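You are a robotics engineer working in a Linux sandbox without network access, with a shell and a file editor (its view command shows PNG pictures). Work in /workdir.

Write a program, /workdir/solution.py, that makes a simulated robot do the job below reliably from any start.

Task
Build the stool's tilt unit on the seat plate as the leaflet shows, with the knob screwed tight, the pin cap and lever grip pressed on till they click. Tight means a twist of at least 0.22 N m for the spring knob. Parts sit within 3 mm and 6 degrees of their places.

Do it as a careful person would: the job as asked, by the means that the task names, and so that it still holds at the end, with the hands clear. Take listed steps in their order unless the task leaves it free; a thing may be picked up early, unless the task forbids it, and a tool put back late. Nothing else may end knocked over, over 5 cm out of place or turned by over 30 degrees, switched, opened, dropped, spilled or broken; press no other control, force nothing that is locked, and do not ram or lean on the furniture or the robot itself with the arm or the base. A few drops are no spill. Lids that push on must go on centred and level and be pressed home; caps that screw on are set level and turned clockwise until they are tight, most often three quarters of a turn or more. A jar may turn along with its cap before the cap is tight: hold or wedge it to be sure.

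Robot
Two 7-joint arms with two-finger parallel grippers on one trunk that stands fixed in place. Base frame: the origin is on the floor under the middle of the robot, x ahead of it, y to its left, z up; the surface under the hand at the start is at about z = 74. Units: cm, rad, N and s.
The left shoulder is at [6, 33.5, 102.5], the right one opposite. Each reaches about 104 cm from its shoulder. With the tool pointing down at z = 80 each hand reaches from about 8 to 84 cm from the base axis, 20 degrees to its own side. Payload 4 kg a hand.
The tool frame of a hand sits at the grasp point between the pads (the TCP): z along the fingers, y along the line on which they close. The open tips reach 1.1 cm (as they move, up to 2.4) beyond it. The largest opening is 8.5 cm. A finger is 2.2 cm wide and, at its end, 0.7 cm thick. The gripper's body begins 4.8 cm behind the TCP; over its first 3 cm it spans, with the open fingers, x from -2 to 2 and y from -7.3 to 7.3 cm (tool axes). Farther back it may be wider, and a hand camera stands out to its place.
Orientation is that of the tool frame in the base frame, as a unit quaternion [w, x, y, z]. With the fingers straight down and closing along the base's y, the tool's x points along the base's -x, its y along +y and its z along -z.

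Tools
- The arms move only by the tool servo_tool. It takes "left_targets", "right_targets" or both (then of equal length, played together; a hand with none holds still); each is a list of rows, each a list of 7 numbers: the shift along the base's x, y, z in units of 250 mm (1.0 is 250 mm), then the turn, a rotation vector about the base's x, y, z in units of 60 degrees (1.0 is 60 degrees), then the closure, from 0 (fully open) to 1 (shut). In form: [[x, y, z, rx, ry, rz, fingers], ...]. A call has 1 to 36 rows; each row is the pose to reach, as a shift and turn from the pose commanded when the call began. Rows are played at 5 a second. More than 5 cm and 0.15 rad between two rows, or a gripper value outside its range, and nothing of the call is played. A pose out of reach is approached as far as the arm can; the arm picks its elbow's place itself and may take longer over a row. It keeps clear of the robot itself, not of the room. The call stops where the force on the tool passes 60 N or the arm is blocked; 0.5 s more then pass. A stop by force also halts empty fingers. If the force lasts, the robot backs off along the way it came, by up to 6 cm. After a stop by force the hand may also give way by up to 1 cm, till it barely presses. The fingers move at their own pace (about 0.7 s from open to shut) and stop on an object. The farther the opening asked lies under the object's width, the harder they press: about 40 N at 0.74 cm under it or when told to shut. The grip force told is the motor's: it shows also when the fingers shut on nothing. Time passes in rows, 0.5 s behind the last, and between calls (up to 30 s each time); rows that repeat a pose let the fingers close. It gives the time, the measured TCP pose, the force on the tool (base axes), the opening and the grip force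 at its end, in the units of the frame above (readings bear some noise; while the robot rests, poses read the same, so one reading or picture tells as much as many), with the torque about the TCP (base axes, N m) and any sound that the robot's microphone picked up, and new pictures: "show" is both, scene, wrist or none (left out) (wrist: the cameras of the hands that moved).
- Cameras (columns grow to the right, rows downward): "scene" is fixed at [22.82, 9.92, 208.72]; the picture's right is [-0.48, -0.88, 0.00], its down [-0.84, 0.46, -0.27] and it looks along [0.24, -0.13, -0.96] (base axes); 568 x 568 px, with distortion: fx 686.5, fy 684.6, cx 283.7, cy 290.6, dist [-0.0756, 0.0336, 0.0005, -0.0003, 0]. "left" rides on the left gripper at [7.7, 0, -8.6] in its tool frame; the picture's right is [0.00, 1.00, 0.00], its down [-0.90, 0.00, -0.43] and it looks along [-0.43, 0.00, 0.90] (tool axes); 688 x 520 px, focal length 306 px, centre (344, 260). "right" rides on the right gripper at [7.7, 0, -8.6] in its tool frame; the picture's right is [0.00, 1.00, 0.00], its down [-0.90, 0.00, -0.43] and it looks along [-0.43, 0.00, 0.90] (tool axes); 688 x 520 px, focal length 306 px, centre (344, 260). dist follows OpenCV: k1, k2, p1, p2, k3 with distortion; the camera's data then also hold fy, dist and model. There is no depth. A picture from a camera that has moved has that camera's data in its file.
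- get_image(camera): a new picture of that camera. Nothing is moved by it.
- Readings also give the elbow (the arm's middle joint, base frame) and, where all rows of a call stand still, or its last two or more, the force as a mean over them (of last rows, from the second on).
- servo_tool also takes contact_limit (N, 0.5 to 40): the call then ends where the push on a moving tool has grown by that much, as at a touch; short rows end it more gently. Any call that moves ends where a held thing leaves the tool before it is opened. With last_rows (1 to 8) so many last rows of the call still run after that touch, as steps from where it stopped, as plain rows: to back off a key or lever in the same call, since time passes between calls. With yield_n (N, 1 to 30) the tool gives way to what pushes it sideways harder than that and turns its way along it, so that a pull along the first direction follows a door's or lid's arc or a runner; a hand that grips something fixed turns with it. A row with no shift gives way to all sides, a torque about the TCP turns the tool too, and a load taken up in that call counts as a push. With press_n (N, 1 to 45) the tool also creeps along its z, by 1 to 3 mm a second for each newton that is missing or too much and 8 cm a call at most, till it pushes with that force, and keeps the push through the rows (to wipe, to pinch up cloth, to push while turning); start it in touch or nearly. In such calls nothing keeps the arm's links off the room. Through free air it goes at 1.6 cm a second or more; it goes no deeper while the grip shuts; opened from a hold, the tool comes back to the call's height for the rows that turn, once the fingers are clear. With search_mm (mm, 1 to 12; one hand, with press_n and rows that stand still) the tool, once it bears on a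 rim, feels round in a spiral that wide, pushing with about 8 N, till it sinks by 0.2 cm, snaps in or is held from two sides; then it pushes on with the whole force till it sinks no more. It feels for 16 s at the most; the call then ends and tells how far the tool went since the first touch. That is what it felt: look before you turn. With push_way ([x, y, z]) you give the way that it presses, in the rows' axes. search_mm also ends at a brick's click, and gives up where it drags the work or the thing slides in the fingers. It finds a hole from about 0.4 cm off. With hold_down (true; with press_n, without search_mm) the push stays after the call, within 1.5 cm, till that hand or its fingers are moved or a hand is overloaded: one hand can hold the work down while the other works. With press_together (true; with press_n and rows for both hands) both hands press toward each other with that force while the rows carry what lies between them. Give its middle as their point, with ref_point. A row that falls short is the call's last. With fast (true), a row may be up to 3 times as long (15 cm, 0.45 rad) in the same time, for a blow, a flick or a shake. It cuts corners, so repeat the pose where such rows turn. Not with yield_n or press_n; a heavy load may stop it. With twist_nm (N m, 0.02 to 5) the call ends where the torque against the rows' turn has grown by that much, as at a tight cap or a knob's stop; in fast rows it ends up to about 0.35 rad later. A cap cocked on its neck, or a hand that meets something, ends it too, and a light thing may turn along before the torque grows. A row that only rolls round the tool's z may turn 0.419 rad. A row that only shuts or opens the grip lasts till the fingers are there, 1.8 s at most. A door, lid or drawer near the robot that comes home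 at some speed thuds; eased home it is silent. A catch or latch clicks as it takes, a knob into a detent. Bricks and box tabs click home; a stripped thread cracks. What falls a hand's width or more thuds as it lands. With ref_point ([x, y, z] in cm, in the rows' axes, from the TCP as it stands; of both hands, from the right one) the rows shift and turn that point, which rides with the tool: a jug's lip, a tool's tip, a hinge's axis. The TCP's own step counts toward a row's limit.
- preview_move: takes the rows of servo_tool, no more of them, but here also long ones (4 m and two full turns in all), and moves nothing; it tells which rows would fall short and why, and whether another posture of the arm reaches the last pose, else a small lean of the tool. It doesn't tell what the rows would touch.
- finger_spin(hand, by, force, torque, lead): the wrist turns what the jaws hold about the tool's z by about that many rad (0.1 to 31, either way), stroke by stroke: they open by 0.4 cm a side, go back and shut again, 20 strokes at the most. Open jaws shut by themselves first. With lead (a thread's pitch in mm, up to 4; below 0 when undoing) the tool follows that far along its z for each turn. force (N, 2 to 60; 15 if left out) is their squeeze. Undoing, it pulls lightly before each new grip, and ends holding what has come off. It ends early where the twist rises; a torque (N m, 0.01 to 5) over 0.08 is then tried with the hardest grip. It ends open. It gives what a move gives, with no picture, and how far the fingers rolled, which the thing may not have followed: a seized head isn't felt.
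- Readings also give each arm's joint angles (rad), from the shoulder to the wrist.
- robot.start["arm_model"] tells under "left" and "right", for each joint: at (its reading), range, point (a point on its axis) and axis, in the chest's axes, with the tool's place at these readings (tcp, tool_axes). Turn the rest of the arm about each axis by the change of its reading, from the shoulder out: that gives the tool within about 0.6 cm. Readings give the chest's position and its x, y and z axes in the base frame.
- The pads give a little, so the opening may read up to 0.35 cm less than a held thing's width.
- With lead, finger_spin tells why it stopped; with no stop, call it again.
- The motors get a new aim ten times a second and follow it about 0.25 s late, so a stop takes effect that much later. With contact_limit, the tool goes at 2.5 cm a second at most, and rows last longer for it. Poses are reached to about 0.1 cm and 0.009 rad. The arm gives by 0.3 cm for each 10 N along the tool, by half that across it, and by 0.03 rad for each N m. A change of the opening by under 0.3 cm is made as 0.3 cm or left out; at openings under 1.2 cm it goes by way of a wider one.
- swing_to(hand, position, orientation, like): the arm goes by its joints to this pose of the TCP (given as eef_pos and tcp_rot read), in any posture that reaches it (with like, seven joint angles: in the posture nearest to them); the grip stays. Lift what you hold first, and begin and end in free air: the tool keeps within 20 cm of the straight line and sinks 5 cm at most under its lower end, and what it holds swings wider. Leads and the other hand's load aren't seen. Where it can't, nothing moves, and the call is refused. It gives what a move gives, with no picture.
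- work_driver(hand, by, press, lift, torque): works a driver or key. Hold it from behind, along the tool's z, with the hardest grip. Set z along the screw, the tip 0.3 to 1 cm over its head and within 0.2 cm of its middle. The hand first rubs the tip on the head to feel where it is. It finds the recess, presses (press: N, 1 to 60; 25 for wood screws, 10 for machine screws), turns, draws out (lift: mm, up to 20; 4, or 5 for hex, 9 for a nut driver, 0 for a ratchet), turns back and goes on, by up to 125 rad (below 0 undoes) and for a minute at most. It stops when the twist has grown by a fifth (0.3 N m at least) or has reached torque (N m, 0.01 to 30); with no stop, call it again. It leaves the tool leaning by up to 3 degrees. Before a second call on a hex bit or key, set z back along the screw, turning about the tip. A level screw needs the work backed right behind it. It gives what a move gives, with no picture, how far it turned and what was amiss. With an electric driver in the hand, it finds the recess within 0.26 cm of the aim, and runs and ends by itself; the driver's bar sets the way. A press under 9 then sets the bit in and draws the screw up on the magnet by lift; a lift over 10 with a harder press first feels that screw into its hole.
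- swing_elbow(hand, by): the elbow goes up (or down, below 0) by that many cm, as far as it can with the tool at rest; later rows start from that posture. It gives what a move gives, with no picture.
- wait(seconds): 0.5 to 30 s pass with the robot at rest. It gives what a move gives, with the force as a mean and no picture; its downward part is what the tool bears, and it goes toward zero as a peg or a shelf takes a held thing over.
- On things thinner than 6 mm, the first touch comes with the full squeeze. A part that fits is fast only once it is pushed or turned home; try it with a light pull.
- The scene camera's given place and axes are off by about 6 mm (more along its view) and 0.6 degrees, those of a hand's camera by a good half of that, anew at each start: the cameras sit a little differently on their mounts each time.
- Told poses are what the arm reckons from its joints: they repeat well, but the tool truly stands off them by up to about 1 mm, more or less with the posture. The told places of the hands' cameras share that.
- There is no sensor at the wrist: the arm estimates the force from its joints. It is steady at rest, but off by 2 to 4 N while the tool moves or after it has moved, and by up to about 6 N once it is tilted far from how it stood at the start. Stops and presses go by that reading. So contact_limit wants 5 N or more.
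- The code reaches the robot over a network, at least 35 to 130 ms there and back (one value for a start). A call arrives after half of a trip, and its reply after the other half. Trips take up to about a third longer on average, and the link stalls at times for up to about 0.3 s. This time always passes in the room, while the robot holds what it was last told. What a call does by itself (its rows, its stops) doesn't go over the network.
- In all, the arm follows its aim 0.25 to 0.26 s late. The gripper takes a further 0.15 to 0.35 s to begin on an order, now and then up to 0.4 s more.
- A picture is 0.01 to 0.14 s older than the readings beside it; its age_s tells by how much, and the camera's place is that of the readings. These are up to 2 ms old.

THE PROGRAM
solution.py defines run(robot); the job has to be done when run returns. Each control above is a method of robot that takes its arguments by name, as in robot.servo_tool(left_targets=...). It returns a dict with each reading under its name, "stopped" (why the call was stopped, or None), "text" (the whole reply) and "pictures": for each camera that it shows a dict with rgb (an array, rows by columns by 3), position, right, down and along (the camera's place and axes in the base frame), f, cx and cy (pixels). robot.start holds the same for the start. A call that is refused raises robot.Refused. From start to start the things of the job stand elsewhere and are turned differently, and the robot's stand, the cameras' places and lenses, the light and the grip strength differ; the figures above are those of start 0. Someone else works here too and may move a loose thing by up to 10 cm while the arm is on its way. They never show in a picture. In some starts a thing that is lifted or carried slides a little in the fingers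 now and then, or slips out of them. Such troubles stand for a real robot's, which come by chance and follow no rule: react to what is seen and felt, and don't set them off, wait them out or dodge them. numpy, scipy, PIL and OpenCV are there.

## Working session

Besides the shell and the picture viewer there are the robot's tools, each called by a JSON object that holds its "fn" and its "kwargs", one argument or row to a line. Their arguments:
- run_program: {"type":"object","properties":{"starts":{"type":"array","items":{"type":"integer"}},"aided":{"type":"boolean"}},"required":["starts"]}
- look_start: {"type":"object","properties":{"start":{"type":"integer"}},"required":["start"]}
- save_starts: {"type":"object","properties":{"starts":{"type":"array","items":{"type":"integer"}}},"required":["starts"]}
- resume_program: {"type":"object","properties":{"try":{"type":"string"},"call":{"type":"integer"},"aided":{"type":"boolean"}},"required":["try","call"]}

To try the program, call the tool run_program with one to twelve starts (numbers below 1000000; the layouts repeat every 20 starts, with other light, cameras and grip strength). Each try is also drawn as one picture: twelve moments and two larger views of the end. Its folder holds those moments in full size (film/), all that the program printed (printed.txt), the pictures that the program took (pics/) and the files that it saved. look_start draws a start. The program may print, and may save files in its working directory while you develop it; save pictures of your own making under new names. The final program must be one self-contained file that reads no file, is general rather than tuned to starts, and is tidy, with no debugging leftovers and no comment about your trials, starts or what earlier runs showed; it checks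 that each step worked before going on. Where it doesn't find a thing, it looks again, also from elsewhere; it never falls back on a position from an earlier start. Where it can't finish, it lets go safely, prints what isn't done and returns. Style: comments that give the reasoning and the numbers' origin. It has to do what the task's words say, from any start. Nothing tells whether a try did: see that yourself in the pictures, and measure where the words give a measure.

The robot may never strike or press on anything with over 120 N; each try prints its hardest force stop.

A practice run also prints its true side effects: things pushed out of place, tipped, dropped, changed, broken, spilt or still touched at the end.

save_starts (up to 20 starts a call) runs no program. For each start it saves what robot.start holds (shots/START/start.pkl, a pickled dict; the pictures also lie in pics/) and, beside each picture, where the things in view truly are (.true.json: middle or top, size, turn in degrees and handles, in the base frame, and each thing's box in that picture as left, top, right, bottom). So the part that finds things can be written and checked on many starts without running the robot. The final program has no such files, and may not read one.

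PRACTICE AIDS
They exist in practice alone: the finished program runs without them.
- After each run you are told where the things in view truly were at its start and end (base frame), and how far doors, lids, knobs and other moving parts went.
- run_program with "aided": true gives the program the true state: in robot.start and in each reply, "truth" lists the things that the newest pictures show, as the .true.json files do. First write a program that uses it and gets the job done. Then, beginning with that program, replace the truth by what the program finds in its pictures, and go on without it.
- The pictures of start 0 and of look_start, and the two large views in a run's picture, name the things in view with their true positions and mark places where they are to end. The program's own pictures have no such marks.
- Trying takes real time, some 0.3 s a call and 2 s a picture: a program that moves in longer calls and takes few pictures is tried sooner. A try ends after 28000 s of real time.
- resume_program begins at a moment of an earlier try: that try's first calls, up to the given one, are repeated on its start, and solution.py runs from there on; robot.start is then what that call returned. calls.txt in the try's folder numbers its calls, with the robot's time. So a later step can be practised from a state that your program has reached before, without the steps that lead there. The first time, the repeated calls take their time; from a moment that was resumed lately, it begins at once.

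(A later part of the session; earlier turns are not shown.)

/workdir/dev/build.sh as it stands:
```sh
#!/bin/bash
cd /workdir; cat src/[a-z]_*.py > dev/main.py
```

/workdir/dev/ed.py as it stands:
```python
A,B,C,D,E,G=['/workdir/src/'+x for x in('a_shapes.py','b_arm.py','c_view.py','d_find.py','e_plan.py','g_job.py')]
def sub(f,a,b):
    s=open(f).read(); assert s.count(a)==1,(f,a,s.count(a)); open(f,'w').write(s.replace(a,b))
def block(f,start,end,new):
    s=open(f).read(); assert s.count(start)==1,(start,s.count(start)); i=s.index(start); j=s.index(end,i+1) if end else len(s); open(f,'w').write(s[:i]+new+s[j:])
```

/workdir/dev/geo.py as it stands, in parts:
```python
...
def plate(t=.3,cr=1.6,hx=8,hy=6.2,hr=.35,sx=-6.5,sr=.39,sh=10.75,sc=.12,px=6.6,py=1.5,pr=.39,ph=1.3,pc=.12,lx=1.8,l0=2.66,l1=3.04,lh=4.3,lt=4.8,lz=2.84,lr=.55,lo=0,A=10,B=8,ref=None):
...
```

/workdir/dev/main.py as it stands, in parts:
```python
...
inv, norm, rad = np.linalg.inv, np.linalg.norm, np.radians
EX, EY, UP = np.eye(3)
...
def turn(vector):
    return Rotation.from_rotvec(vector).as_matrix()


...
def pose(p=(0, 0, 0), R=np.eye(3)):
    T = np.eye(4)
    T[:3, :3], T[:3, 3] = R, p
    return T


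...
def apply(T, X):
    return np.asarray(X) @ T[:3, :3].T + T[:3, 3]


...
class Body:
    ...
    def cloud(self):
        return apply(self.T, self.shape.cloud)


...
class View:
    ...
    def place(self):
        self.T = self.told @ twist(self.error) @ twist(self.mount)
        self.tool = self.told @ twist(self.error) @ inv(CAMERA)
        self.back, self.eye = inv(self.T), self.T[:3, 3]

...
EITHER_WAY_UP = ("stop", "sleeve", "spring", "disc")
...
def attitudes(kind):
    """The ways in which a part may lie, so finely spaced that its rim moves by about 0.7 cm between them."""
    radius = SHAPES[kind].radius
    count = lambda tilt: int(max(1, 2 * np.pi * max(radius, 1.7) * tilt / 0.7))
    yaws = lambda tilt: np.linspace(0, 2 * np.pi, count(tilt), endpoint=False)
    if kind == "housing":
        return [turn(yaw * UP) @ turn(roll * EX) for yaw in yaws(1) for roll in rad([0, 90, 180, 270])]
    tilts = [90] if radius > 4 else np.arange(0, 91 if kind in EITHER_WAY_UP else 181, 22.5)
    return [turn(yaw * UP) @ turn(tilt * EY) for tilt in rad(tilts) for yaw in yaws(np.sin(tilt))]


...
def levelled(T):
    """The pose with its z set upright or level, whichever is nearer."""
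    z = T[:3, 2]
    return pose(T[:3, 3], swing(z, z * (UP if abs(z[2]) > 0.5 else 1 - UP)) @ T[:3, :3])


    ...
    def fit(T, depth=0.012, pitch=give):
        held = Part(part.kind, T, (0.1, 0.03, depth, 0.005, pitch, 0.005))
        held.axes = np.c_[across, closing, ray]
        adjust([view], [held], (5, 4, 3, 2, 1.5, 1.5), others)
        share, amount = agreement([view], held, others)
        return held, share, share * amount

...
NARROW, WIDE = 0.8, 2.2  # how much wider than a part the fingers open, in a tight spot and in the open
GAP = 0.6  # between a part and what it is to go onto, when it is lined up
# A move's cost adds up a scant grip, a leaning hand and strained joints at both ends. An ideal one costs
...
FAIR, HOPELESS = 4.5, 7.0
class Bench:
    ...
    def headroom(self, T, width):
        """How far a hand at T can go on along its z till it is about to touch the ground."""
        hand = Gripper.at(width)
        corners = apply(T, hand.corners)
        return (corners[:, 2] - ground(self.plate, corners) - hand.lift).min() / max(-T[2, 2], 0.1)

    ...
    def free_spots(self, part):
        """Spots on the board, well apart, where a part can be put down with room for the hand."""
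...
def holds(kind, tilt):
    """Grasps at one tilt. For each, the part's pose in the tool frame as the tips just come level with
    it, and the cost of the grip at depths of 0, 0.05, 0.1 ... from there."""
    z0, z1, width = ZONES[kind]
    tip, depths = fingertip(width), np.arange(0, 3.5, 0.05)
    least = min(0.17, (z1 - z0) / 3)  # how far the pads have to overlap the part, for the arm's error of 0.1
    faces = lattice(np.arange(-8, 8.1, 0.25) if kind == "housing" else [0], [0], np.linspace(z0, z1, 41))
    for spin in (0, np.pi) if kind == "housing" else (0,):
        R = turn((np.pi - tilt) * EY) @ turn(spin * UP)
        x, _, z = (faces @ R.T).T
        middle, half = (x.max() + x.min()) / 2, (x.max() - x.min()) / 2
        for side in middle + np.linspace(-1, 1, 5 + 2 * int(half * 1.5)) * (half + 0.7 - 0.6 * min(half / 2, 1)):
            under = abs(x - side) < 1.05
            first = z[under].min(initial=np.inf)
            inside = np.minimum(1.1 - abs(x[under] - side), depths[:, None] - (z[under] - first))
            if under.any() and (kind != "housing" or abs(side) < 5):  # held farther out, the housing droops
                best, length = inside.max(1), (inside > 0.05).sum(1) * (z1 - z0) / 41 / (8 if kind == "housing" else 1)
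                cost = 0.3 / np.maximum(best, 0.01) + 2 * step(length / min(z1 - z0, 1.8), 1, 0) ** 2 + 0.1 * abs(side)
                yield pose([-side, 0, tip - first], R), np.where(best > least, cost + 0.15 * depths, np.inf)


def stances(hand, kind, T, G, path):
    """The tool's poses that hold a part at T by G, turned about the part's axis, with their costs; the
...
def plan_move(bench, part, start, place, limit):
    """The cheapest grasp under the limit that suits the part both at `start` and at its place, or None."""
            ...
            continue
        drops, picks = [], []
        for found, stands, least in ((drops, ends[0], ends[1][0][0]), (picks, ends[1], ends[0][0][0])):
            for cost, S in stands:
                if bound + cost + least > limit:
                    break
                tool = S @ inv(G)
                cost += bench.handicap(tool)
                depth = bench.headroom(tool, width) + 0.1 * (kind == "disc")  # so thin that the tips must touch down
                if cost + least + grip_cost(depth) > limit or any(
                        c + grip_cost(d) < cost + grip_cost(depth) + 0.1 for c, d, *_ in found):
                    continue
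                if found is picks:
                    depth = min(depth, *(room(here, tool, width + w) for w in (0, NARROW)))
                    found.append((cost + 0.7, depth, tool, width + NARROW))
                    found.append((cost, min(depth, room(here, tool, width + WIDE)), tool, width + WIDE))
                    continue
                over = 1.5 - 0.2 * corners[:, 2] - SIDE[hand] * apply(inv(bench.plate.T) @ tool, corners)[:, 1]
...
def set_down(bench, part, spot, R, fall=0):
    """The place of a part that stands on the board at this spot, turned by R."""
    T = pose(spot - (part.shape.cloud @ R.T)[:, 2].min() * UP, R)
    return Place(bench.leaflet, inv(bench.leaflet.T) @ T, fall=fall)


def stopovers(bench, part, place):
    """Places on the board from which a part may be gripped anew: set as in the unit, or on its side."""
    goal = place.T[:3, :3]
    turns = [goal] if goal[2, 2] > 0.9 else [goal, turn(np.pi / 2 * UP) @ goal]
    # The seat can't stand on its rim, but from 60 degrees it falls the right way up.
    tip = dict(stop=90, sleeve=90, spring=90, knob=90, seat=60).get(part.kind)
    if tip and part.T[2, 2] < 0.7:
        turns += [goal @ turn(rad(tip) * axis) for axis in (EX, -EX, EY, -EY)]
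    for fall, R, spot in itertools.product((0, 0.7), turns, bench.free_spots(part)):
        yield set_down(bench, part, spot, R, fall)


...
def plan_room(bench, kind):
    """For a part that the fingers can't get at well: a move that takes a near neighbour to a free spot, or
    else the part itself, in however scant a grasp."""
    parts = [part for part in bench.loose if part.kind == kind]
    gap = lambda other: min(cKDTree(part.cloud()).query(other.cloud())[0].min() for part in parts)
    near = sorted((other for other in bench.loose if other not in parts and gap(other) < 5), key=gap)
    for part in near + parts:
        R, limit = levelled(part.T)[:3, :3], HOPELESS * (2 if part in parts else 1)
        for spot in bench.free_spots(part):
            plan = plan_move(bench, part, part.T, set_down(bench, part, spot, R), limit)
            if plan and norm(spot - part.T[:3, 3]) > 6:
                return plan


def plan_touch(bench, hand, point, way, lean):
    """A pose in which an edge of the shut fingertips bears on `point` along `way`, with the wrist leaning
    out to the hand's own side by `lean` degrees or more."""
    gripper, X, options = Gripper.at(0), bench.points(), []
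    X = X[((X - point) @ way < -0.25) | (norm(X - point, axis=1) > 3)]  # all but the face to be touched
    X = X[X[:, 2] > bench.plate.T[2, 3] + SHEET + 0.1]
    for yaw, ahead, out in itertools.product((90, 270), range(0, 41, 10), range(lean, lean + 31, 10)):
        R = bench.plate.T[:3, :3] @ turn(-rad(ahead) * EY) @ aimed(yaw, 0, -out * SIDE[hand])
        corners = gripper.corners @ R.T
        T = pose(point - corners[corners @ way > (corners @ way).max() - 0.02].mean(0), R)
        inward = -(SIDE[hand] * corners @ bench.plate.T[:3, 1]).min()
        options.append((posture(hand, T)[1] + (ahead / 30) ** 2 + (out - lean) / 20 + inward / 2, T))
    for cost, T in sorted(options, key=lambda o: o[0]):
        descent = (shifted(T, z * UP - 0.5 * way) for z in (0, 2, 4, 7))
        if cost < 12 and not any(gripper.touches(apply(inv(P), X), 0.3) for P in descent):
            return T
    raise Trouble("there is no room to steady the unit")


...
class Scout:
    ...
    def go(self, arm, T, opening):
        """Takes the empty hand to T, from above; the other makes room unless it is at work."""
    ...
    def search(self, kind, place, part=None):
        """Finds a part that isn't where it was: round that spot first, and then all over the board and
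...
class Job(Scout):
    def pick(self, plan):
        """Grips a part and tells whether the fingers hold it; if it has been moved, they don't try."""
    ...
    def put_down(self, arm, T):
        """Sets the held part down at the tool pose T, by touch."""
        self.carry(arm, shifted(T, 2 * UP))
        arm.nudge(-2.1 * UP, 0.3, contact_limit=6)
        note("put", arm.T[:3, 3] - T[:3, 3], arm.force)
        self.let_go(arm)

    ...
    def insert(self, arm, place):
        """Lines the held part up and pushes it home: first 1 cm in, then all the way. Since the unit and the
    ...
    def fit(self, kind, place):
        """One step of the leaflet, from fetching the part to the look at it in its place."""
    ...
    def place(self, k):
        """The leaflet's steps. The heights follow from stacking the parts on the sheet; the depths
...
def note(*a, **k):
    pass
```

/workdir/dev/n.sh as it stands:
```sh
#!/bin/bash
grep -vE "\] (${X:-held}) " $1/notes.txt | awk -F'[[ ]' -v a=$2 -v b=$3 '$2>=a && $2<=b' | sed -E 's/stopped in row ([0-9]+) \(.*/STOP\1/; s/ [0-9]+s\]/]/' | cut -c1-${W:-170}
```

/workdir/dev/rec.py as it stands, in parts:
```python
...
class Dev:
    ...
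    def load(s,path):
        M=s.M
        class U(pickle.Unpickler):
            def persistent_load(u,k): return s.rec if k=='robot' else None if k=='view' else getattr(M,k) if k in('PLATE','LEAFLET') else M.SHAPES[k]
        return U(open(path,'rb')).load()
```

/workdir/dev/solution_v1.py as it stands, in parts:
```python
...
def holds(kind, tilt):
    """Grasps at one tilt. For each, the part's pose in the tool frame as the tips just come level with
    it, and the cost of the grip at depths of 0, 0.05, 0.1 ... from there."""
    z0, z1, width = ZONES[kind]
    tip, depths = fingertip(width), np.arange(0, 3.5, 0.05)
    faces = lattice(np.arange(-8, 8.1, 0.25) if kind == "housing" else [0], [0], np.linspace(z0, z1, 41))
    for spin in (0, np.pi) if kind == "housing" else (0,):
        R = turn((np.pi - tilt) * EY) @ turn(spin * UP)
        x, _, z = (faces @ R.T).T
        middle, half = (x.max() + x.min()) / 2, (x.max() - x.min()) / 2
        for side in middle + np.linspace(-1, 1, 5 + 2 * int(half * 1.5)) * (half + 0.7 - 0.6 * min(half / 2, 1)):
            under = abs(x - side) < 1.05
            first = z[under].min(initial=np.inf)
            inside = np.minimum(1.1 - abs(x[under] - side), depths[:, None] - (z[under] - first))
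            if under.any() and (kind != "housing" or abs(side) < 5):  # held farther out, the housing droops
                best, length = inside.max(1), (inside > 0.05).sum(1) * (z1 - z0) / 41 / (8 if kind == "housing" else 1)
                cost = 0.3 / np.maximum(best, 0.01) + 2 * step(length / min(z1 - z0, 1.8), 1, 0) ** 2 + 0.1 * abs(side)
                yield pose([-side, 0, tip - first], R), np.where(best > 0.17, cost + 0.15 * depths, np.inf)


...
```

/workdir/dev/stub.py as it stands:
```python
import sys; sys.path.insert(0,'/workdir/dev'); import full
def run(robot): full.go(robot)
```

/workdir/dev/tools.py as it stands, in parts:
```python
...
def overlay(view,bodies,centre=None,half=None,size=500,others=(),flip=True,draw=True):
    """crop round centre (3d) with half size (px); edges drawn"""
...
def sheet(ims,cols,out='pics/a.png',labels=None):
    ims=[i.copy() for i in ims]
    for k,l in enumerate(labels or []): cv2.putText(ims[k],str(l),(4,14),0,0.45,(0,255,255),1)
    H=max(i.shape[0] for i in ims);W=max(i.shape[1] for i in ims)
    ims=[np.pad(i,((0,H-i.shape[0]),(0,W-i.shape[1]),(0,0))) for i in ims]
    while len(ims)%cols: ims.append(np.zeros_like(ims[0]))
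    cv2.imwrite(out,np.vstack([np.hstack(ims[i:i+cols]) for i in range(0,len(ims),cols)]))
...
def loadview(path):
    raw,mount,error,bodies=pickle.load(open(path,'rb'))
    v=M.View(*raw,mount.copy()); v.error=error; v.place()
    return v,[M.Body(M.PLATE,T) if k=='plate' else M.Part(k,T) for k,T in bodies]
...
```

```bash
cd /workdir && cat > t46.py <<'EOF'
from t45 import *
job=load(glob.glob(f'runs/030_start238/state*_step7.pkl')[0]); kind,place=job.place(7); b=job.bench; part=[p for p in b.loose if p.kind==kind][0]
part.T=part.T@pose(R=turn(np.pi*EX)); part.T[2,3]+=job.plate.T[2,3]-part.cloud()[:,2].min()
print(place.T[:3,:3].round(2).tolist())
for so in list(stopovers(b,part,place))[5:25:5]:
    p=plan_move(b,part,part.T,so,20)
    print(so.T[:3,3],so.T[:3,2],p and (round(p.cost,1),p.hand,p.pick[:3,2],p.drop[:3,2],p.in_hand[:3,3]),flush=True)
    for tilt in (120,-120):
        G,c=list(holds(kind,rad(tilt)))[1]
        for T in (part.T,so.T):
            st=stances('right',kind,T,G,[0]); print('    ',tilt,round(c.min(),1),len(st),st and (round(st[0][0],1),round(b.headroom(st[0][1]@inv(G),3.78),2)),end='')
    print()
EOF
timeout 500 python t46.py | sed -E 's/np.float64//g; s/ +/ /g'
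```

```text
[[1.0, 0.0, 0.0], [-0.0, 1.0, 0.0], [-0.0, -0.0, 1.0]]
[52.113 7.854 76.837] [-0.001 -0.866 0.5 ] None
 120 0.5 9 ((1.4), (-2.88)) 120 0.5 0 [] -120 0.5 8 ((1.4), (-0.72)) -120 0.5 0 []
[52.113 7.854 76.837] [0.001 0.866 0.5 ] None
 120 0.5 9 ((1.4), (-2.88)) 120 0.5 4 ((1.5), (0.31)) -120 0.5 8 ((1.4), (-0.72)) -120 0.5 5 ((1.4), (-3.06))
[52.113 7.854 76.837] [ 0.866 -0.001 0.5 ] None
 120 0.5 9 ((1.4), (-2.88)) 120 0.5 4 ((1.6), (0.31)) -120 0.5 8 ((1.4), (-0.72)) -120 0.5 5 ((1.6), (-1.76))
[52.113 7.854 76.837] [-0.866 0.001 0.5 ] None
 120 0.5 9 ((1.4), (-2.88)) 120 0.5 0 [] -120 0.5 8 ((1.4), (-0.72)) -120 0.5 0 []
```

```bash
cd /workdir && cat > /tmp/e6.py <<'EOF'
import sys; sys.path.insert(0,'/workdir/dev')
from ed import *
sub(E,'''    # The seat can't stand on its rim, but from 60 degrees it falls the right way up.
    tip = dict(stop=90, sleeve=90, spring=90, knob=90, seat=60).get(part.kind)
    if tip and part.T[2, 2] < 0.7:
        turns += [goal @ turn(rad(tip) * axis) for axis in (EX, -EX, EY, -EY)]
''','''    # On their sides the disc and the seat would not stand, and the housing could not be gripped.
    if part.T[2, 2] < 0.7 and part.kind in ("stop", "sleeve", "spring", "knob"):
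        turns += [goal @ turn(np.pi / 2 * axis) for axis in (EX, -EX, EY, -EY)]
''')
block(E,'''        R, limit = levelled(part.T)''','def plan_touch(','''        spots, limit = bench.free_spots(part), HOPELESS * (2 if part in parts else 1)
        if all(norm((spot - part.T[:3, 3])[:2]) > 3 for spot in spots):  # else it lies free already
            for spot in spots:
                plan = plan_move(bench, part, part.T, set_down(bench, part, spot, levelled(part.T)[:3, :3]), limit)
                if plan:
                    return plan


''')
EOF
python /tmp/e6.py && bash dev/build.sh; ls runs/030_start238/state*step9.pkl; n=$(ls runs/030_start238/state*step9.pkl | sed -E 's/.*state([0-9]+).*/\1/'); cat > solution.py <<EOF
import sys; sys.path.insert(0,'/workdir/dev'); import full
from main import *
def run(robot):
    import main as M
    def build(self):
        kind,place=self.place(9); b=self.bench
        for spot in ([12.5,-11,0],[8,-14,0],None):
            part=[p for p in b.loose if p.kind=='disc'][0]
            if part.doubtful: part=self.search('disc',place,part)
            if spot is None: break
            plan=plan_move(b,part,part.T,set_down(b,part,apply(self.plate.home,spot),np.eye(3)),14)
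            M.note('plan',plan.cost,plan.in_hand[:3,3],plan.in_hand[:3,2],plan.pick[:3,3])
            if self.pick(plan): self.put_down(self.arms[plan.hand],plan.drop)
            else: M.note('MISSED')
        self.fit(kind,place)
    M.Job.build=build
    full.go(robot,$n,'/workdir/runs/030_start238/state${n}_step9.pkl')
EOF
echo $n
```

```text
runs/030_start238/state257_step9.pkl
257
```

{"fn": "resume_program", "kwargs": {
  "try": "030_start238",
  "call": 257
}}

```text
start 238: the program ran to its end; ended at 972 s after 155 calls; force stops 0; side effects: none; picture: runs/032_start238/film.png
truly, at the start (base frame, cm): rubber stop middle [51.8, 7.7, 75.4], turned -50.0 degrees; rubber stop middle [48.1, 16.5, 74.5], turned 13.0 degrees; rubber stop middle [50.4, 22.8, 75.4], turned -53.0 degrees; rocker housing middle [63.7, 24.9, 76.4], turned -90.0 degrees; pivot pin middle [79.1, 21.3, 76.8], turned 0.0 degrees; lift sleeve middle [68.7, -24.7, 76.9], turned 158.0 degrees; spring seat middle [72.5, -19.4, 75.6], turned -103.0 degrees; coil spring middle [57.3, -30.7, 76.9], turned -175.0 degrees; spring disc middle [81.7, -16.1, 76.0], turned -90.0 degrees; lever rod middle [54.2, -20.1, 76.8], turned -180.0 degrees; pin cap middle [59.6, -25.3, 76.8], turned 0.0 degrees; spring knob middle [86.1, -29.8, 76.2], turned 75.0 degrees; lever grip middle [59.6, -16.0, 76.8], turned 0.0 degrees; seat plate middle [68.2, -0.1, 80.3], turned -90.0 degrees; orange t-shirt middle [70.3, -49.9, 76.4], its own corners (two of the hem, then the upper outer ends) [[51.5, -50.3, 74.2], [67.8, -47.2, 74.1], [60.3, -41.3, 74.1], [69.7, -61.8, 76.5]], the middle of its top edge [69.7, -45.8, 78.8], 21% lying open; tilt kit board middle [79.2, -0.1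, 75.4], turned -90.0 degrees
truly, at the end (base frame, cm): rubber stop middle [74.9, -1.6, 75.8], turned 85.0 degrees; rubber stop middle [75.0, 1.3, 75.8], turned 132.0 degrees; rubber stop middle [61.9, -0.1, 75.8], turned 66.0 degrees; rocker housing middle [67.8, -0.2, 77.8], turned -90.0 degrees; pivot pin middle [68.3, -0.2, 77.8], turned 0.0 degrees; lift sleeve middle [72.2, -0.2, 78.9], turned -50.0 degrees; spring seat middle [61.9, -0.1, 80.0], turned -52.0 degrees; spring disc middle [61.9, -0.1, 84.2], turned 1.0 degrees; lever rod middle [54.2, -20.1, 76.8], turned -180.0 degrees; pin cap middle [68.3, -4.1, 77.8], turned 0.0 degrees; spring knob middle [86.1, -29.8, 76.2], turned 75.0 degrees; lever grip middle [59.6, -16.0, 76.8], turned 0.0 degrees; orange t-shirt middle [70.3, -49.9, 76.4], its own corners (two of the hem, then the upper outer ends) [[51.5, -50.3, 74.2], [67.8, -47.2, 74.1], [60.3, -41.3, 74.1], [69.7, -61.8, 76.5]], the middle of its top edge [69.7, -45.8, 78.8], 21% lying open
```

```bash
cd /workdir && X="held|unit|carried" bash dev/n.sh runs/032_start238 0 500 | sed -E 's/ +/ /g; s/in hand //; s/ <o.*//' | cut -c1-100 | head -50
```

```text
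[257] plan 3.22 [0.74 0. 2.29] [-0.34 0. -0.94] [ 81.55 -16.17 78.45] 
[261] hover disc [-0.01 0.04 -0.01] 0.76
[264] grip 3.48 3.58 29.4 [-1.2 0.3 -0.3] 
[267] put [ 0.05 -0.02 0.06] [-0.9 1. 2.4] 
[281] search disc 0.74 [-0.11 -0.07 -0.06] [ 0. -0. 1.] 
[281] plan 3.22 [0.74 0. 2.29] [-0.34 0. -0.94] [ 80.45 -11.23 77.46] 
[285] hover disc [ 0.09 0.01 -0. ] 0.8
[288] grip 3.48 3.58 29.4 [-0.1 0.1 -0.4] 
[291] put [ 0.02 -0.02 0.05] [-1.1 -0.6 1.6] 
[305] search disc 0.75 [-0.05 -0.05 0.03] [ 0. -0. 1.] 
[305] plan disc right 1.88 [-0.72 0. 2.19] [ 0.17 0. -0.98] True 
[309] hover disc [-0.05 0.03 -0.03] 0.8
[312] grip 2.55 3.58 0.2 [-0.5 0.2 2. ] 
[326] search disc 0.75 [ 0.12 -0.14 0.04] [ 0. -0. 1.] 
[326] plan disc right 1.88 [-0.72 0. 2.19] [ 0.17 0. -0.98] True 
[330] hover disc [-0.03 0.01 -0.06] 0.79
[333] grip 2.63 3.58 0.1 [-0.6 0.4 2.2] 
[347] search disc 0.77 [0.14 0.08 0.05] [ 0. -0. 1.] 
[347] plan disc right 1.88 [-0.72 0. 2.19] [ 0.17 0. -0.98] True 
[351] hover disc [-0.03 -0.05 -0.05] 0.8
[354] grip 2.63 3.58 0.1 [ 0.1 -1.3 3.7] 
[368] search disc 0.77 [0.06 0.07 0.06] [ 0. -0. 1.] 
[368] plan disc right 1.93 [-0.72 0. 2.19] [ 0.17 0. -0.98] True 
[372] hover disc [ 0.02 0.05 -0.02] 0.76
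[375] grip 2.59 3.58 0.1 [ 0.7 -0.8 2.2] 
[389] search disc 0.74 [ 0.13 -0.11 0.01] [ 0. -0. 1.] 
[389] plan disc right 2.45 [0.72 0. 2.19] [-0.17 0. -0.98] True 
[393] hover disc [ 0.03 -0. -0. ] 0.8
[396] grip 3.48 3.58 28.9 [-0.4 1.1 1.4] 
[402] sight disc [-0.03 -0. -0.02] [-0.02 -0.38 -0. ] 0.73 short 4.22
[404] sight disc [-0.01 0. -0. ] [0.01 0.46 0. ] 0.72 short 2.26
[406] in 0 [-2. -0.3 0.8] None 3.48 [] 
[407] sight disc [-0.01 -0.01 -0. ] [-0.1 0.52 0.03] 0.71 short -0.05
[410] placed disc [ 0.04 0.04 -0.04] 1.16 0.61
[410] ALL DONE 
```

```bash
cd /workdir && python - <<'EOF'
import sys; sys.path.insert(0,'/workdir/dev')
from ed import *
sub(E,'''                depth = bench.headroom(tool, width) + 0.1 * (kind == "disc")  # so thin that the tips must touch down
''','''                # The disc is so thin that the tips have to bear on the ground; 0.15 of the arm's give are 5 N.
                depth = bench.headroom(tool, width) + (0.1 + 0.15) * (kind == "disc")
''')
EOF
bash dev/build.sh; sed -i 's/for spot in (\[12.5,-11,0\],\[8,-14,0\],None)/for spot in ([12.5,-11,0],[8,-14,0],[2,-13,0],[-3,15,0],[9,-12,0],None)/' solution.py
```

```text
(no output)
```

{"fn": "resume_program", "kwargs": {
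  "try": "030_start238",
  "call": 257
}}

```text
start 238: the program ran to its end; ended at 1161 s after 210 calls; force stops 0; side effects: none; picture: runs/033_start238/film.png
truly, at the start (base frame, cm): rubber stop middle [51.8, 7.7, 75.4], turned -50.0 degrees; rubber stop middle [48.1, 16.5, 74.5], turned 13.0 degrees; rubber stop middle [50.4, 22.8, 75.4], turned -53.0 degrees; rocker housing middle [63.7, 24.9, 76.4], turned -90.0 degrees; pivot pin middle [79.1, 21.3, 76.8], turned 0.0 degrees; lift sleeve middle [68.7, -24.7, 76.9], turned 158.0 degrees; spring seat middle [72.5, -19.4, 75.6], turned -103.0 degrees; coil spring middle [57.3, -30.7, 76.9], turned -175.0 degrees; spring disc middle [81.7, -16.1, 76.0], turned -90.0 degrees; lever rod middle [54.2, -20.1, 76.8], turned -180.0 degrees; pin cap middle [59.6, -25.3, 76.8], turned 0.0 degrees; spring knob middle [86.1, -29.8, 76.2], turned 75.0 degrees; lever grip middle [59.6, -16.0, 76.8], turned 0.0 degrees; seat plate middle [68.2, -0.1, 80.3], turned -90.0 degrees; orange t-shirt middle [70.3, -49.9, 76.4], its own corners (two of the hem, then the upper outer ends) [[51.5, -50.3, 74.2], [67.8, -47.2, 74.1], [60.3, -41.3, 74.1], [69.7, -61.8, 76.5]], the middle of its top edge [69.7, -45.8, 78.8], 21% lying open; tilt kit board middle [79.2, -0.1, 75.4], turned -90.0 degrees
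truly, at the end (base frame, cm): rocker housing middle [67.8, -0.2, 77.8], turned -90.0 degrees; pivot pin middle [68.3, -0.2, 77.8], turned 0.0 degrees; lift sleeve middle [72.2, -0.2, 78.9], turned -50.0 degrees; spring seat middle [61.9, -0.1, 80.0], turned -52.0 degrees; coil spring middle [61.9, 0.0, 82.1], turned 121.0 degrees; spring disc middle [61.9, -0.1, 84.2], turned 46.0 degrees; lever rod middle [54.2, -20.1, 76.8], turned 180.0 degrees; pin cap middle [68.3, -4.1, 77.8], turned 0.0 degrees; spring knob middle [86.1, -29.8, 76.2], turned 75.0 degrees; lever grip middle [59.6, -16.0, 76.8], turned 0.0 degrees; orange t-shirt middle [70.3, -49.9, 76.4], its own corners (two of the hem, then the upper outer ends) [[51.5, -50.3, 74.2], [67.8, -47.2, 74.1], [60.3, -41.3, 74.1], [69.7, -61.8, 76.5]], the middle of its top edge [69.7, -45.8, 78.8], 21% lying open
```

```bash
cd /workdir && X="held|unit|carried|hover|search" bash dev/n.sh runs/033_start238 0 600 | sed -E 's/ +/ /g; s/in hand //; s/ <o.*//' | cut -c1-90 | head -40
```

```text
[257] plan 1.47 [0.74 0. 2.14] [-0.34 0. -0.94] [ 81.6 -16.18 78.31] 
[264] grip 3.48 3.58 29.6 [-0.5 0.2 0.5] 
[267] put [ 0.03 -0.01 0.19] [-2.5 -0.5 3.5] 
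[281] plan 1.47 [0.74 0. 2.14] [-0.34 0. -0.94] [ 80.46 -11.15 77.31] 
[288] grip 3.48 3.58 29.4 [-1.9 -0.5 3.5] 
[291] put [ 0.05 -0.03 0.19] [0.2 1. 3. ] 
[305] plan 1.06 [0.72 0. 2.09] [-0.17 0. -0.98] [ 76.36 -14.35 77.24] 
[312] grip 3.48 3.58 29.1 [-0.2 0.8 1.8] 
[315] put [0.02 0.01 0.19] [-1.8 -0.1 0.4] 
[329] plan 1.38 [-0.72 0. 2.09] [ 0.17 0. -0.98] [ 70.06 -13.54 77.23] 
[336] grip 2.59 3.58 0.1 [-2.6 1. 4. ] 
[338] MISSED 
[350] plan 1.06 [-0.72 0. 2.09] [ 0.17 0. -0.98] [ 69.46 -12.98 77.24] 
[357] grip 2.63 3.58 0.3 [-3.4 -1.8 4.2] 
[359] MISSED 
[383] plan disc left 3.47 [0. 0. 1.41] [ 0.64 0. -0.77] True 
[412] plan disc right 1.25 [-0.72 0. 2.04] [ 0.17 0. -0.98] True 
[420] grip 2.63 3.58 0.7 [-1.5 0.3 6.8] 
[446] plan disc right 1.31 [0. 0. 2.] [ 0. 0. -1.] True 
[453] grip 3.48 3.58 29.7 [-1.3 -1. 2. ] 
[457] sight disc [ 0.02 -0.01 0.01] [ 0.1 -0.57 -0.01] 0.77 short 4.06
[459] sight disc [ 0. -0. 0.] [ 0.06 -0.21 -0. ] 0.79 short 2.28
[461] in 0 [-2.3 -2.6 4.2] None 3.48 [] 
[462] sight disc [0.01 0. 0. ] [ 0.05 -0.54 -0.01] 0.83 short -0.05
[465] placed disc [0.01 0. 0.03] 0.11 0.67
[465] ALL DONE 
```

```bash
cd /workdir && d=runs/033_start238; awk '/^## /{p=($2==311||$2==312||$2==335||$2==336||$2==356||$2==357||$2==420)} p' $d/log.txt | grep -E "^##|right_eef|right_tcp|right_wrist|right_moment|right_gripper" | sed -E 's/right_//; s/servo_tool.*stopped/ stopped/' | tr '\n' ' ' | sed 's/##/\n/g' | cut -c1-230; echo; grep -E "hover|search" $d/notes.txt | sed -n '5,14p' | sed -E 's/ +/ /g; s/ <o.*//'; python - <<'EOF'
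import sys; sys.path.insert(0,'/workdir/dev')
from tools import *
from main import *
d='/workdir/runs/033_start238'; ims=[]
for n in (309,333,354):
    v,b=loadview(f'{d}/v{n:03d}.pkl'); ims.append(overlay(v,b,half=120,size=330)); print(n,b[0].T[:3,3],v.tool[:3,2],v.tool[:3,0])
sheet(ims,3)
EOF
```

```text
 311  stopped=None eef_pos: [76.41, -14.41, 77.18] tcp_rot: [0.087, 0.152, 0.984, -0.015] wrist_force: [-1.8, 0.2, 1.6] moment: [-0.2, -0.16, 0.14] gripper_width: 5.81 
 312  stopped=None eef_pos: [76.45, -14.27, 77.41] tcp_rot: [0.088, 0.152, 0.984, -0.014] wrist_force: [-0.2, 0.8, 1.8] moment: [-0.17, -0.17, 0.0] gripper_width: 3.48 
 335  stopped=None eef_pos: [70.09, -13.48, 77.23] tcp_rot: [0.054, 0.764, -0.639, 0.067] wrist_force: [0.4, 1.1, 0.7] moment: [-0.23, 0.18, 0.11] gripper_width: 5.81 
 336  stopped=None eef_pos: [70.22, -13.38, 77.76] tcp_rot: [0.052, 0.764, -0.64, 0.068] wrist_force: [-2.6, 1.0, 4.0] moment: [-0.12, -0.21, 0.09] gripper_width: 2.59 
 356  stopped=None eef_pos: [69.48, -13.04, 77.27] tcp_rot: [-0.072, 0.554, 0.828, 0.049] wrist_force: [-0.6, 1.0, 0.0] moment: [-0.2, -0.07, 0.13] gripper_width: 5.81 
 357  stopped=None eef_pos: [69.58, -13.06, 77.71] tcp_rot: [-0.071, 0.554, 0.828, 0.049] wrist_force: [-3.4, -1.8, 4.2] moment: [0.0, -0.28, 0.02] gripper_width: 2.63 
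 420  stopped=None eef_pos: [69.53, -13.05, 77.71] tcp_rot: [-0.054, 0.766, 0.637, 0.068] wrist_force: [-1.5, 0.3, 6.8] moment: [-0.43, 0.03, -0.08] gripper_width: 2.63 

[309 170s] hover disc [ 0.06 0.01 -0.01] 0.79
[329 240s] search disc 0.72 [-0.09 -0.05 0. ] [-0. -0. 1.] 
[333 249s] hover disc [0.02 0.07 0.01] 0.75
[350 289s] search disc 0.76 [-0.43 -0.17 0. ] [-0. 0. 1.] 
[354 299s] hover disc [-0.02 -0.02 -0.03] 0.79
[371 344s] search disc 0.89 [-11.92 16.92 7.34] [-0.71 -0.71 0. ] 
[383 377s] search disc 0.62 [ 6.36 44.16 2.59] [-0.94 0.35 -0. ] 
[388 396s] hover disc [-0.04 -0.09 0.05] 0.01
[400 426s] search disc 0.32 [ 0.37 -24.46 -2.18] [-0. 0. 1.] 
[412 457s] search disc 0.64 [ -6.66 -44.25 -2.56] [-0. 0. 1.] 
309 [ 76.094 -14.237  75.041] [ 0.164 -0.056 -0.985] [-0.939  0.296 -0.174]
333 [ 70.021 -13.126  75.055] [ 0.032 -0.17  -0.985] [ 0.174 -0.969  0.173]
354 [ 69.574 -13.321  75.027] [-0.067  0.161 -0.985] [-0.376  0.91   0.174]
```

View /workdir/pics/a.png

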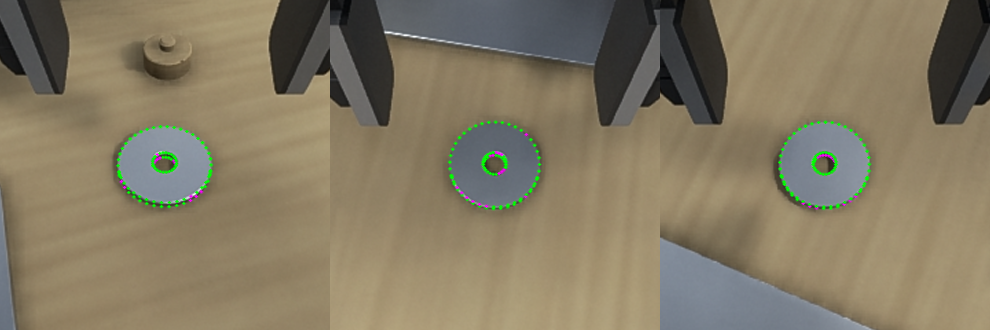

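```bash
cd /workdir && python - <<'EOF'
import sys; sys.path.insert(0,'/workdir/dev')
from ed import *
sub(E,'''                # The disc is so thin that the tips have to bear on the ground; 0.15 of the arm's give are 5 N.
                depth = bench.headroom(tool, width) + (0.1 + 0.15) * (kind == "disc")
''','''                depth = bench.headroom(tool, width) + SCRAPE * (kind == "disc" and tool[2, 0] < 0.01)
''')
sub(E,'''GAP = 0.6  #''','''# The disc is so thin that the tips have to bear on the ground to catch it, flat or with their edge on the
# camera's side. They go deeper by their clearance of 0.1 and by the 0.15 that the arm gives under 5 N.
SCRAPE = 0.25
GAP = 0.6  #''')
sub(E,'''best > least''','''best > 0.17''')
sub(E,'''    least = min(0.17, (z1 - z0) / 3)  # how far the pads have to overlap the part, for the arm's error of 0.1
''','')
sub(D,'''    tilts = [90] if radius > 4 else np.arange(0, 91 if kind in EITHER_WAY_UP else 181, 22.5)
''','''    most = 45 if kind == "disc" else 90 if kind in EITHER_WAY_UP else 180  # on its rim the disc would topple
    tilts = [90] if radius > 4 else np.arange(0, most + 1, 22.5)
''')
EOF
bash dev/build.sh
```

```text
(no output)
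```

{"fn": "resume_program", "kwargs": {
  "try": "030_start238",
  "call": 257
}}

```text
start 238: the program ran to its end; ended at 912 s after 138 calls; force stops 0; side effects: none; picture: runs/034_start238/film.png
truly, at the start (base frame, cm): rubber stop middle [51.8, 7.7, 75.4], turned -50.0 degrees; rubber stop middle [48.1, 16.5, 74.5], turned 13.0 degrees; rubber stop middle [50.4, 22.8, 75.4], turned -53.0 degrees; rocker housing middle [63.7, 24.9, 76.4], turned -90.0 degrees; pivot pin middle [79.1, 21.3, 76.8], turned 0.0 degrees; lift sleeve middle [68.7, -24.7, 76.9], turned 158.0 degrees; spring seat middle [72.5, -19.4, 75.6], turned -103.0 degrees; coil spring middle [57.3, -30.7, 76.9], turned -175.0 degrees; spring disc middle [81.7, -16.1, 76.0], turned -90.0 degrees; lever rod middle [54.2, -20.1, 76.8], turned -180.0 degrees; pin cap middle [59.6, -25.3, 76.8], turned 0.0 degrees; spring knob middle [86.1, -29.8, 76.2], turned 75.0 degrees; lever grip middle [59.6, -16.0, 76.8], turned 0.0 degrees; seat plate middle [68.2, -0.1, 80.3], turned -90.0 degrees; orange t-shirt middle [70.3, -49.9, 76.4], its own corners (two of the hem, then the upper outer ends) [[51.5, -50.3, 74.2], [67.8, -47.2, 74.1], [60.3, -41.3, 74.1], [69.7, -61.8, 76.5]], the middle of its top edge [69.7, -45.8, 78.8], 21% lying open; tilt kit board middle [79.2, -0.1, 75.4], turned -90.0 degrees
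truly, at the end (base frame, cm): rocker housing middle [67.8, -0.2, 77.8], turned -90.0 degrees; pivot pin middle [68.3, -0.2, 77.8], turned 0.0 degrees; lift sleeve middle [72.2, -0.2, 78.9], turned -50.0 degrees; spring seat middle [61.9, -0.1, 80.0], turned -52.0 degrees; coil spring middle [61.9, -0.1, 82.1], turned 121.0 degrees; spring disc middle [61.9, -0.1, 84.2], turned 78.0 degrees; lever rod middle [54.2, -20.1, 76.8], turned -180.0 degrees; pin cap middle [68.3, -4.1, 77.8], turned 0.0 degrees; spring knob middle [86.1, -29.8, 76.2], turned 75.0 degrees; lever grip middle [59.6, -16.0, 76.8], turned 0.0 degrees; orange t-shirt middle [70.3, -49.9, 76.4], its own corners (two of the hem, then the upper outer ends) [[51.5, -50.3, 74.2], [67.8, -47.2, 74.1], [60.3, -41.3, 74.1], [69.7, -61.8, 76.5]], the middle of its top edge [69.7, -45.8, 78.8], 21% lying open
```

```bash
cd /workdir && X="held|unit|carried|hover|put" bash dev/n.sh runs/034_start238 0 600 | sed -E 's/ +/ /g; s/in hand //; s/ <o.*//' | cut -c1-80 | head -30
```

```text
[257] plan 1.47 [0.74 0. 2.14] [-0.34 0. -0.94] [ 81.6 -16.18 78.31] 
[264] grip 3.48 3.58 29.7 [-0.7 0.1 -0.7] 
[281] search disc 0.76 [-0.08 -0.05 -0.16] [ 0. -0. 1.] 
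[281] plan 1.47 [0.74 0. 2.14] [-0.34 0. -0.94] [ 80.55 -11.18 77.32] 
[288] grip 3.48 3.58 29.4 [0.3 1.1 1.7] 
[305] search disc 0.75 [-0.09 -0.07 -0.01] [-0. 0. 1.] 
[305] plan 1.06 [0.72 0. 2.09] [-0.17 0. -0.98] [ 76.19 -13.94 77.24] 
[313] grip 2.59 3.58 0.0 [ 0. 0.8 -0.2] 
[315] MISSED 
[327] search disc 0.73 [ 0.41 -0.29 0.09] [ 0. -0. 1.] 
[327] plan 1.47 [0.74 0. 2.14] [-0.34 0. -0.94] [ 76.46 -14.38 77.31] 
[334] grip 3.48 3.58 29.4 [-2.2 0.3 3.2] 
[352] search disc 0.75 [-0.17 -0.05 -0.03] [ 0. -0. 1.] 
[352] plan 1.47 [0.74 0. 2.14] [-0.34 0. -0.94] [64.97 14.84 77.31] 
[359] grip 2.59 3.58 0.2 [-0.4 0.6 3.1] 
[361] MISSED 
[373] search disc 0.76 [0.18 0.06 0. ] [ 0. -0. 1.] 
[373] plan disc left 1.31 [0. 0. 2.] [ 0. 0. -1.] True 
[381] grip 3.51 3.58 25.8 [-1.6 0.6 2.8] 
[385] sight disc [-0.04 0.01 -0.03] [ 0.01 -0.43 0. ] 0.79 short 4.15
[387] sight disc [-0. -0. -0.] [-0.02 -0.03 -0. ] 0.79 short 2.33
[389] in 0 [-0.8 0.7 3.2] None 3.51 [] 
[390] sight disc [-0.02 0.01 -0.02] [ 0.06 -0.31 0. ] 0.79 short -0.03
[393] placed disc [-0.01 -0.06 -0.07] 0.26 0.72
[393] ALL DONE 
```

```bash
cd /workdir && head -3 solution.py && bash dev/build.sh && python dev/final.py dev/solution_v2.py && wc -l dev/solution_v2.py && diff dev/solution_v1.py dev/solution_v2.py
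```

```text
import sys; sys.path.insert(0,'/workdir/dev'); import full
from main import *
def run(robot):
1763 lines
1763 dev/solution_v2.py
469a470,471
>         if self.reply["stopped"]:
>             raise Trouble(f"the {self.hand} arm was stopped on its way")
709c711,712
<     tilts = [90] if radius > 4 else np.arange(0, 91 if kind in EITHER_WAY_UP else 181, 22.5)
---
>     most = 45 if kind == "disc" else 90 if kind in EITHER_WAY_UP else 180  # on its rim the disc would topple
>     tilts = [90] if radius > 4 else np.arange(0, most + 1, 22.5)
747a751,756
> def levelled(T):
>     """The pose with its z set upright or level, whichever is nearer."""
>     z = T[:3, 2]
>     return pose(T[:3, 3], swing(z, z * (UP if abs(z[2]) > 0.5 else 1 - UP)) @ T[:3, :3])
> 
> 
749,750c758,759
<     """The part fitted from T on. One that stands or lies level stays so (a long one may slope a little),
<     and it lies on the ground unless it is clearly higher, on a rest."""
---
>     """The part fitted from T on. One that stands or lies level stays so, though a long one may slope a little
>     over an edge. It lies on the ground unless it is clearly higher, on a rest, which is level."""
756a766,767
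>     elif tilt < 0.1:
>         part.T, part.slack[3:5] = levelled(part.T), 0.001
759,761c770
<         z = part.T[:3, 2]
<         level = swing(z, z * (UP if abs(z[2]) > 0.5 else 1 - UP)) @ part.T[:3, :3]
<         return fitted(views, plate, kind, pose(part.T[:3, 3], level), others, reaches)
---
>         return fitted(views, plate, kind, levelled(part.T), others, reaches)
909a919,921
> # The disc is so thin that the tips have to bear on the ground to catch it, flat or with their edge on the
> # camera's side. They go deeper by their clearance of 0.1 and by the 0.15 that the arm gives under 5 N.
> SCRAPE = 0.25
1004c1016
<     def __init__(self, base, local, depth=0.9, way=-UP, tilt=None, hands=HANDS, strict=False, aside=False,
---
>     def __init__(self, base, local, depth=0.9, way=-UP, tilt=None, hands=HANDS, leeway=35, aside=False,
1009c1021
<         self.tilt, self.strict = tilt, strict  # the tilt that the camera likes; strict: no other will do
---
>         self.tilt, self.leeway = tilt, leeway  # the best tilt, and how far off costs 1; with 0 no other will do
1090c1102,1105
<     lying = [start] + [start @ pose(R=turn(np.pi * EX))] * (kind in EITHER_WAY_UP)
---
>     lying = [(0, start)] + [(0, start @ pose(R=turn(np.pi * EX)))] * (kind in EITHER_WAY_UP)
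>     if place.tilt is None and abs(start[2, 2]) > 0.8 and kind != "housing":
>         # Far out the hand has to lean. Gripped 10 degrees askew, a small part still suits a stopover.
>         lying += [(1, pose(T[:3, 3], turn(rad(-10) * EY) @ T[:3, :3])) for _, T in lying]
1092,1095c1107,1110
<     for tilt in [place.tilt] if place.strict else range(-180, 180, 10):
<         off = 0 if place.tilt is None else min(abs((tilt - place.tilt + 180) % 360 - 180) / 35, 1.5)
<         for hand, T, (G, costs) in itertools.product(place.hands, lying, holds(kind, rad(tilt))):
<             options.append((off + costs.min(), hand, T, G, off + costs))
---
>     for tilt in range(-180, 180, 10) if place.leeway else [place.tilt]:
>         off = 0 if place.tilt in (None, tilt) else min(abs((tilt - place.tilt + 180) % 360 - 180) / place.leeway, 1.5)
>         for hand, (askew, T), (G, costs) in itertools.product(place.hands, lying, holds(kind, rad(tilt))):
>             options.append((off + askew + costs.min(), hand, T, G, off + askew + costs))
1112c1127,1128
<                 cost, depth = cost + bench.handicap(tool), bench.headroom(tool, width)
---
>                 cost += bench.handicap(tool)
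>                 depth = bench.headroom(tool, width) + SCRAPE * (kind == "disc" and tool[2, 0] < 0.01)
1136a1153,1158
> def set_down(bench, part, spot, R, fall=0):
>     """The place of a part that stands on the board at this spot, turned by R."""
>     T = pose(spot - (part.shape.cloud @ R.T)[:, 2].min() * UP, R)
>     return Place(bench.leaflet, inv(bench.leaflet.T) @ T, fall=fall)
> 
> 
1140,1146c1162,1165
<     if part.kind == "housing" or goal[2, 2] > 0.9:
<         turns = [goal]
<         if part.T[2, 2] < 0.7 and part.kind not in ("disc", "seat"):  # those two can't stand on their rims
<             axes = (EX, -EX) if part.kind == "housing" else (EX, -EX, EY, -EY)
<             turns += [goal @ turn(np.pi / 2 * axis) for axis in axes]
<     else:
<         turns = [goal, turn(np.pi / 2 * UP) @ goal]
---
>     turns = [goal] if goal[2, 2] > 0.9 else [goal, turn(np.pi / 2 * UP) @ goal]
>     # On their sides the disc and the seat would not stand, and the housing could not be gripped.
>     if part.T[2, 2] < 0.7 and part.kind in ("stop", "sleeve", "spring", "knob"):
>         turns += [goal @ turn(np.pi / 2 * axis) for axis in (EX, -EX, EY, -EY)]
1148,1149c1167
<         T = pose(spot - (part.shape.cloud @ R.T)[:, 2].min() * UP, R)
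<         yield Place(bench.leaflet, inv(bench.leaflet.T) @ T, fall=fall)
---
>         yield set_down(bench, part, spot, R, fall)
1173,1181c1191,1202
<     """A move that takes the nearest neighbour away from a part that the fingers can't get at."""
<     pairs = [(cKDTree(part.cloud()).query(other.cloud())[0].min(), other) for part in bench.loose if part.kind == kind
<              for other in bench.loose if other is not part]
<     for distance, other in sorted(pairs, key=lambda p: p[0]):
<         for spot in bench.free_spots(other) if distance < 5 and not oddness(bench.plate, other.kind, other.T) else ():
<             T = pose(spot + (other.T[2, 3] - other.cloud()[:, 2].min()) * UP, other.T[:3, :3])
<             plan = plan_move(bench, other, other.T, Place(bench.leaflet, inv(bench.leaflet.T) @ T), HOPELESS)
<             if plan and norm(spot - other.T[:3, 3]) > 6:
<                 return plan
---
>     """For a part that the fingers can't get at well: a move that takes a near neighbour to a free spot, or
>     else the part itself, in however scant a grasp."""
>     parts = [part for part in bench.loose if part.kind == kind]
>     gap = lambda other: min(cKDTree(part.cloud()).query(other.cloud())[0].min() for part in parts)
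>     near = sorted((other for other in bench.loose if other not in parts and gap(other) < 5), key=gap)
>     for part in near + parts:
>         spots, limit = bench.free_spots(part), HOPELESS * (2 if part in parts else 1)
>         if all(norm((spot - part.T[:3, 3])[:2]) > 3 for spot in spots):  # else it lies free already
>             for spot in spots:
>                 plan = plan_move(bench, part, part.T, set_down(bench, part, spot, levelled(part.T)[:3, :3]), limit)
>                 if plan:
>                     return plan
1508a1530,1531
>                 if kind in PRESSED and place.short(T) > 0.1:  # let go only half way on, the cap would drop off
>                     arm.nudge(place.way * place.short(T), 0.35, rest=2)
1574c1597,1599
<         if arm.line(shifted(T, -way), 1, contact_limit=10):
---
>         if not arm.line(shifted(T, -way), 1, rest=1, contact_limit=10):
>             arm.line(shifted(T, -0.05 * way), 0.3, rest=1, contact_limit=8)
>         if norm(arm.T[:3, 3] - T[:3, 3]) > SEATED + 0.15:
1576d1600
<         arm.line(shifted(T, -0.05 * way), 0.3, rest=1, contact_limit=8)
1709c1733
<         on_peg = lambda y: Place(plate, pose([PEG_X, y, SHEET + 0.5]), tilt=20)
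---
>         on_peg = lambda y: Place(plate, pose([PEG_X, y, SHEET + 0.5]), tilt=20, leeway=10)
1720c1744
<                 ("knob", on_stud(DECK + 7.1, 0.7, 0, strict=True, settle=pose(-0.7 * UP))),
---
>                 ("knob", on_stud(DECK + 7.1, 0.7, 0, leeway=0, settle=pose(-0.7 * UP))),
```

```bash
cd /workdir && cp dev/solution_v2.py solution.py && python -c "import solution" && grep -nE "open\(|note\(|pickle|# dev" solution.py
```

```text
(no output)
```

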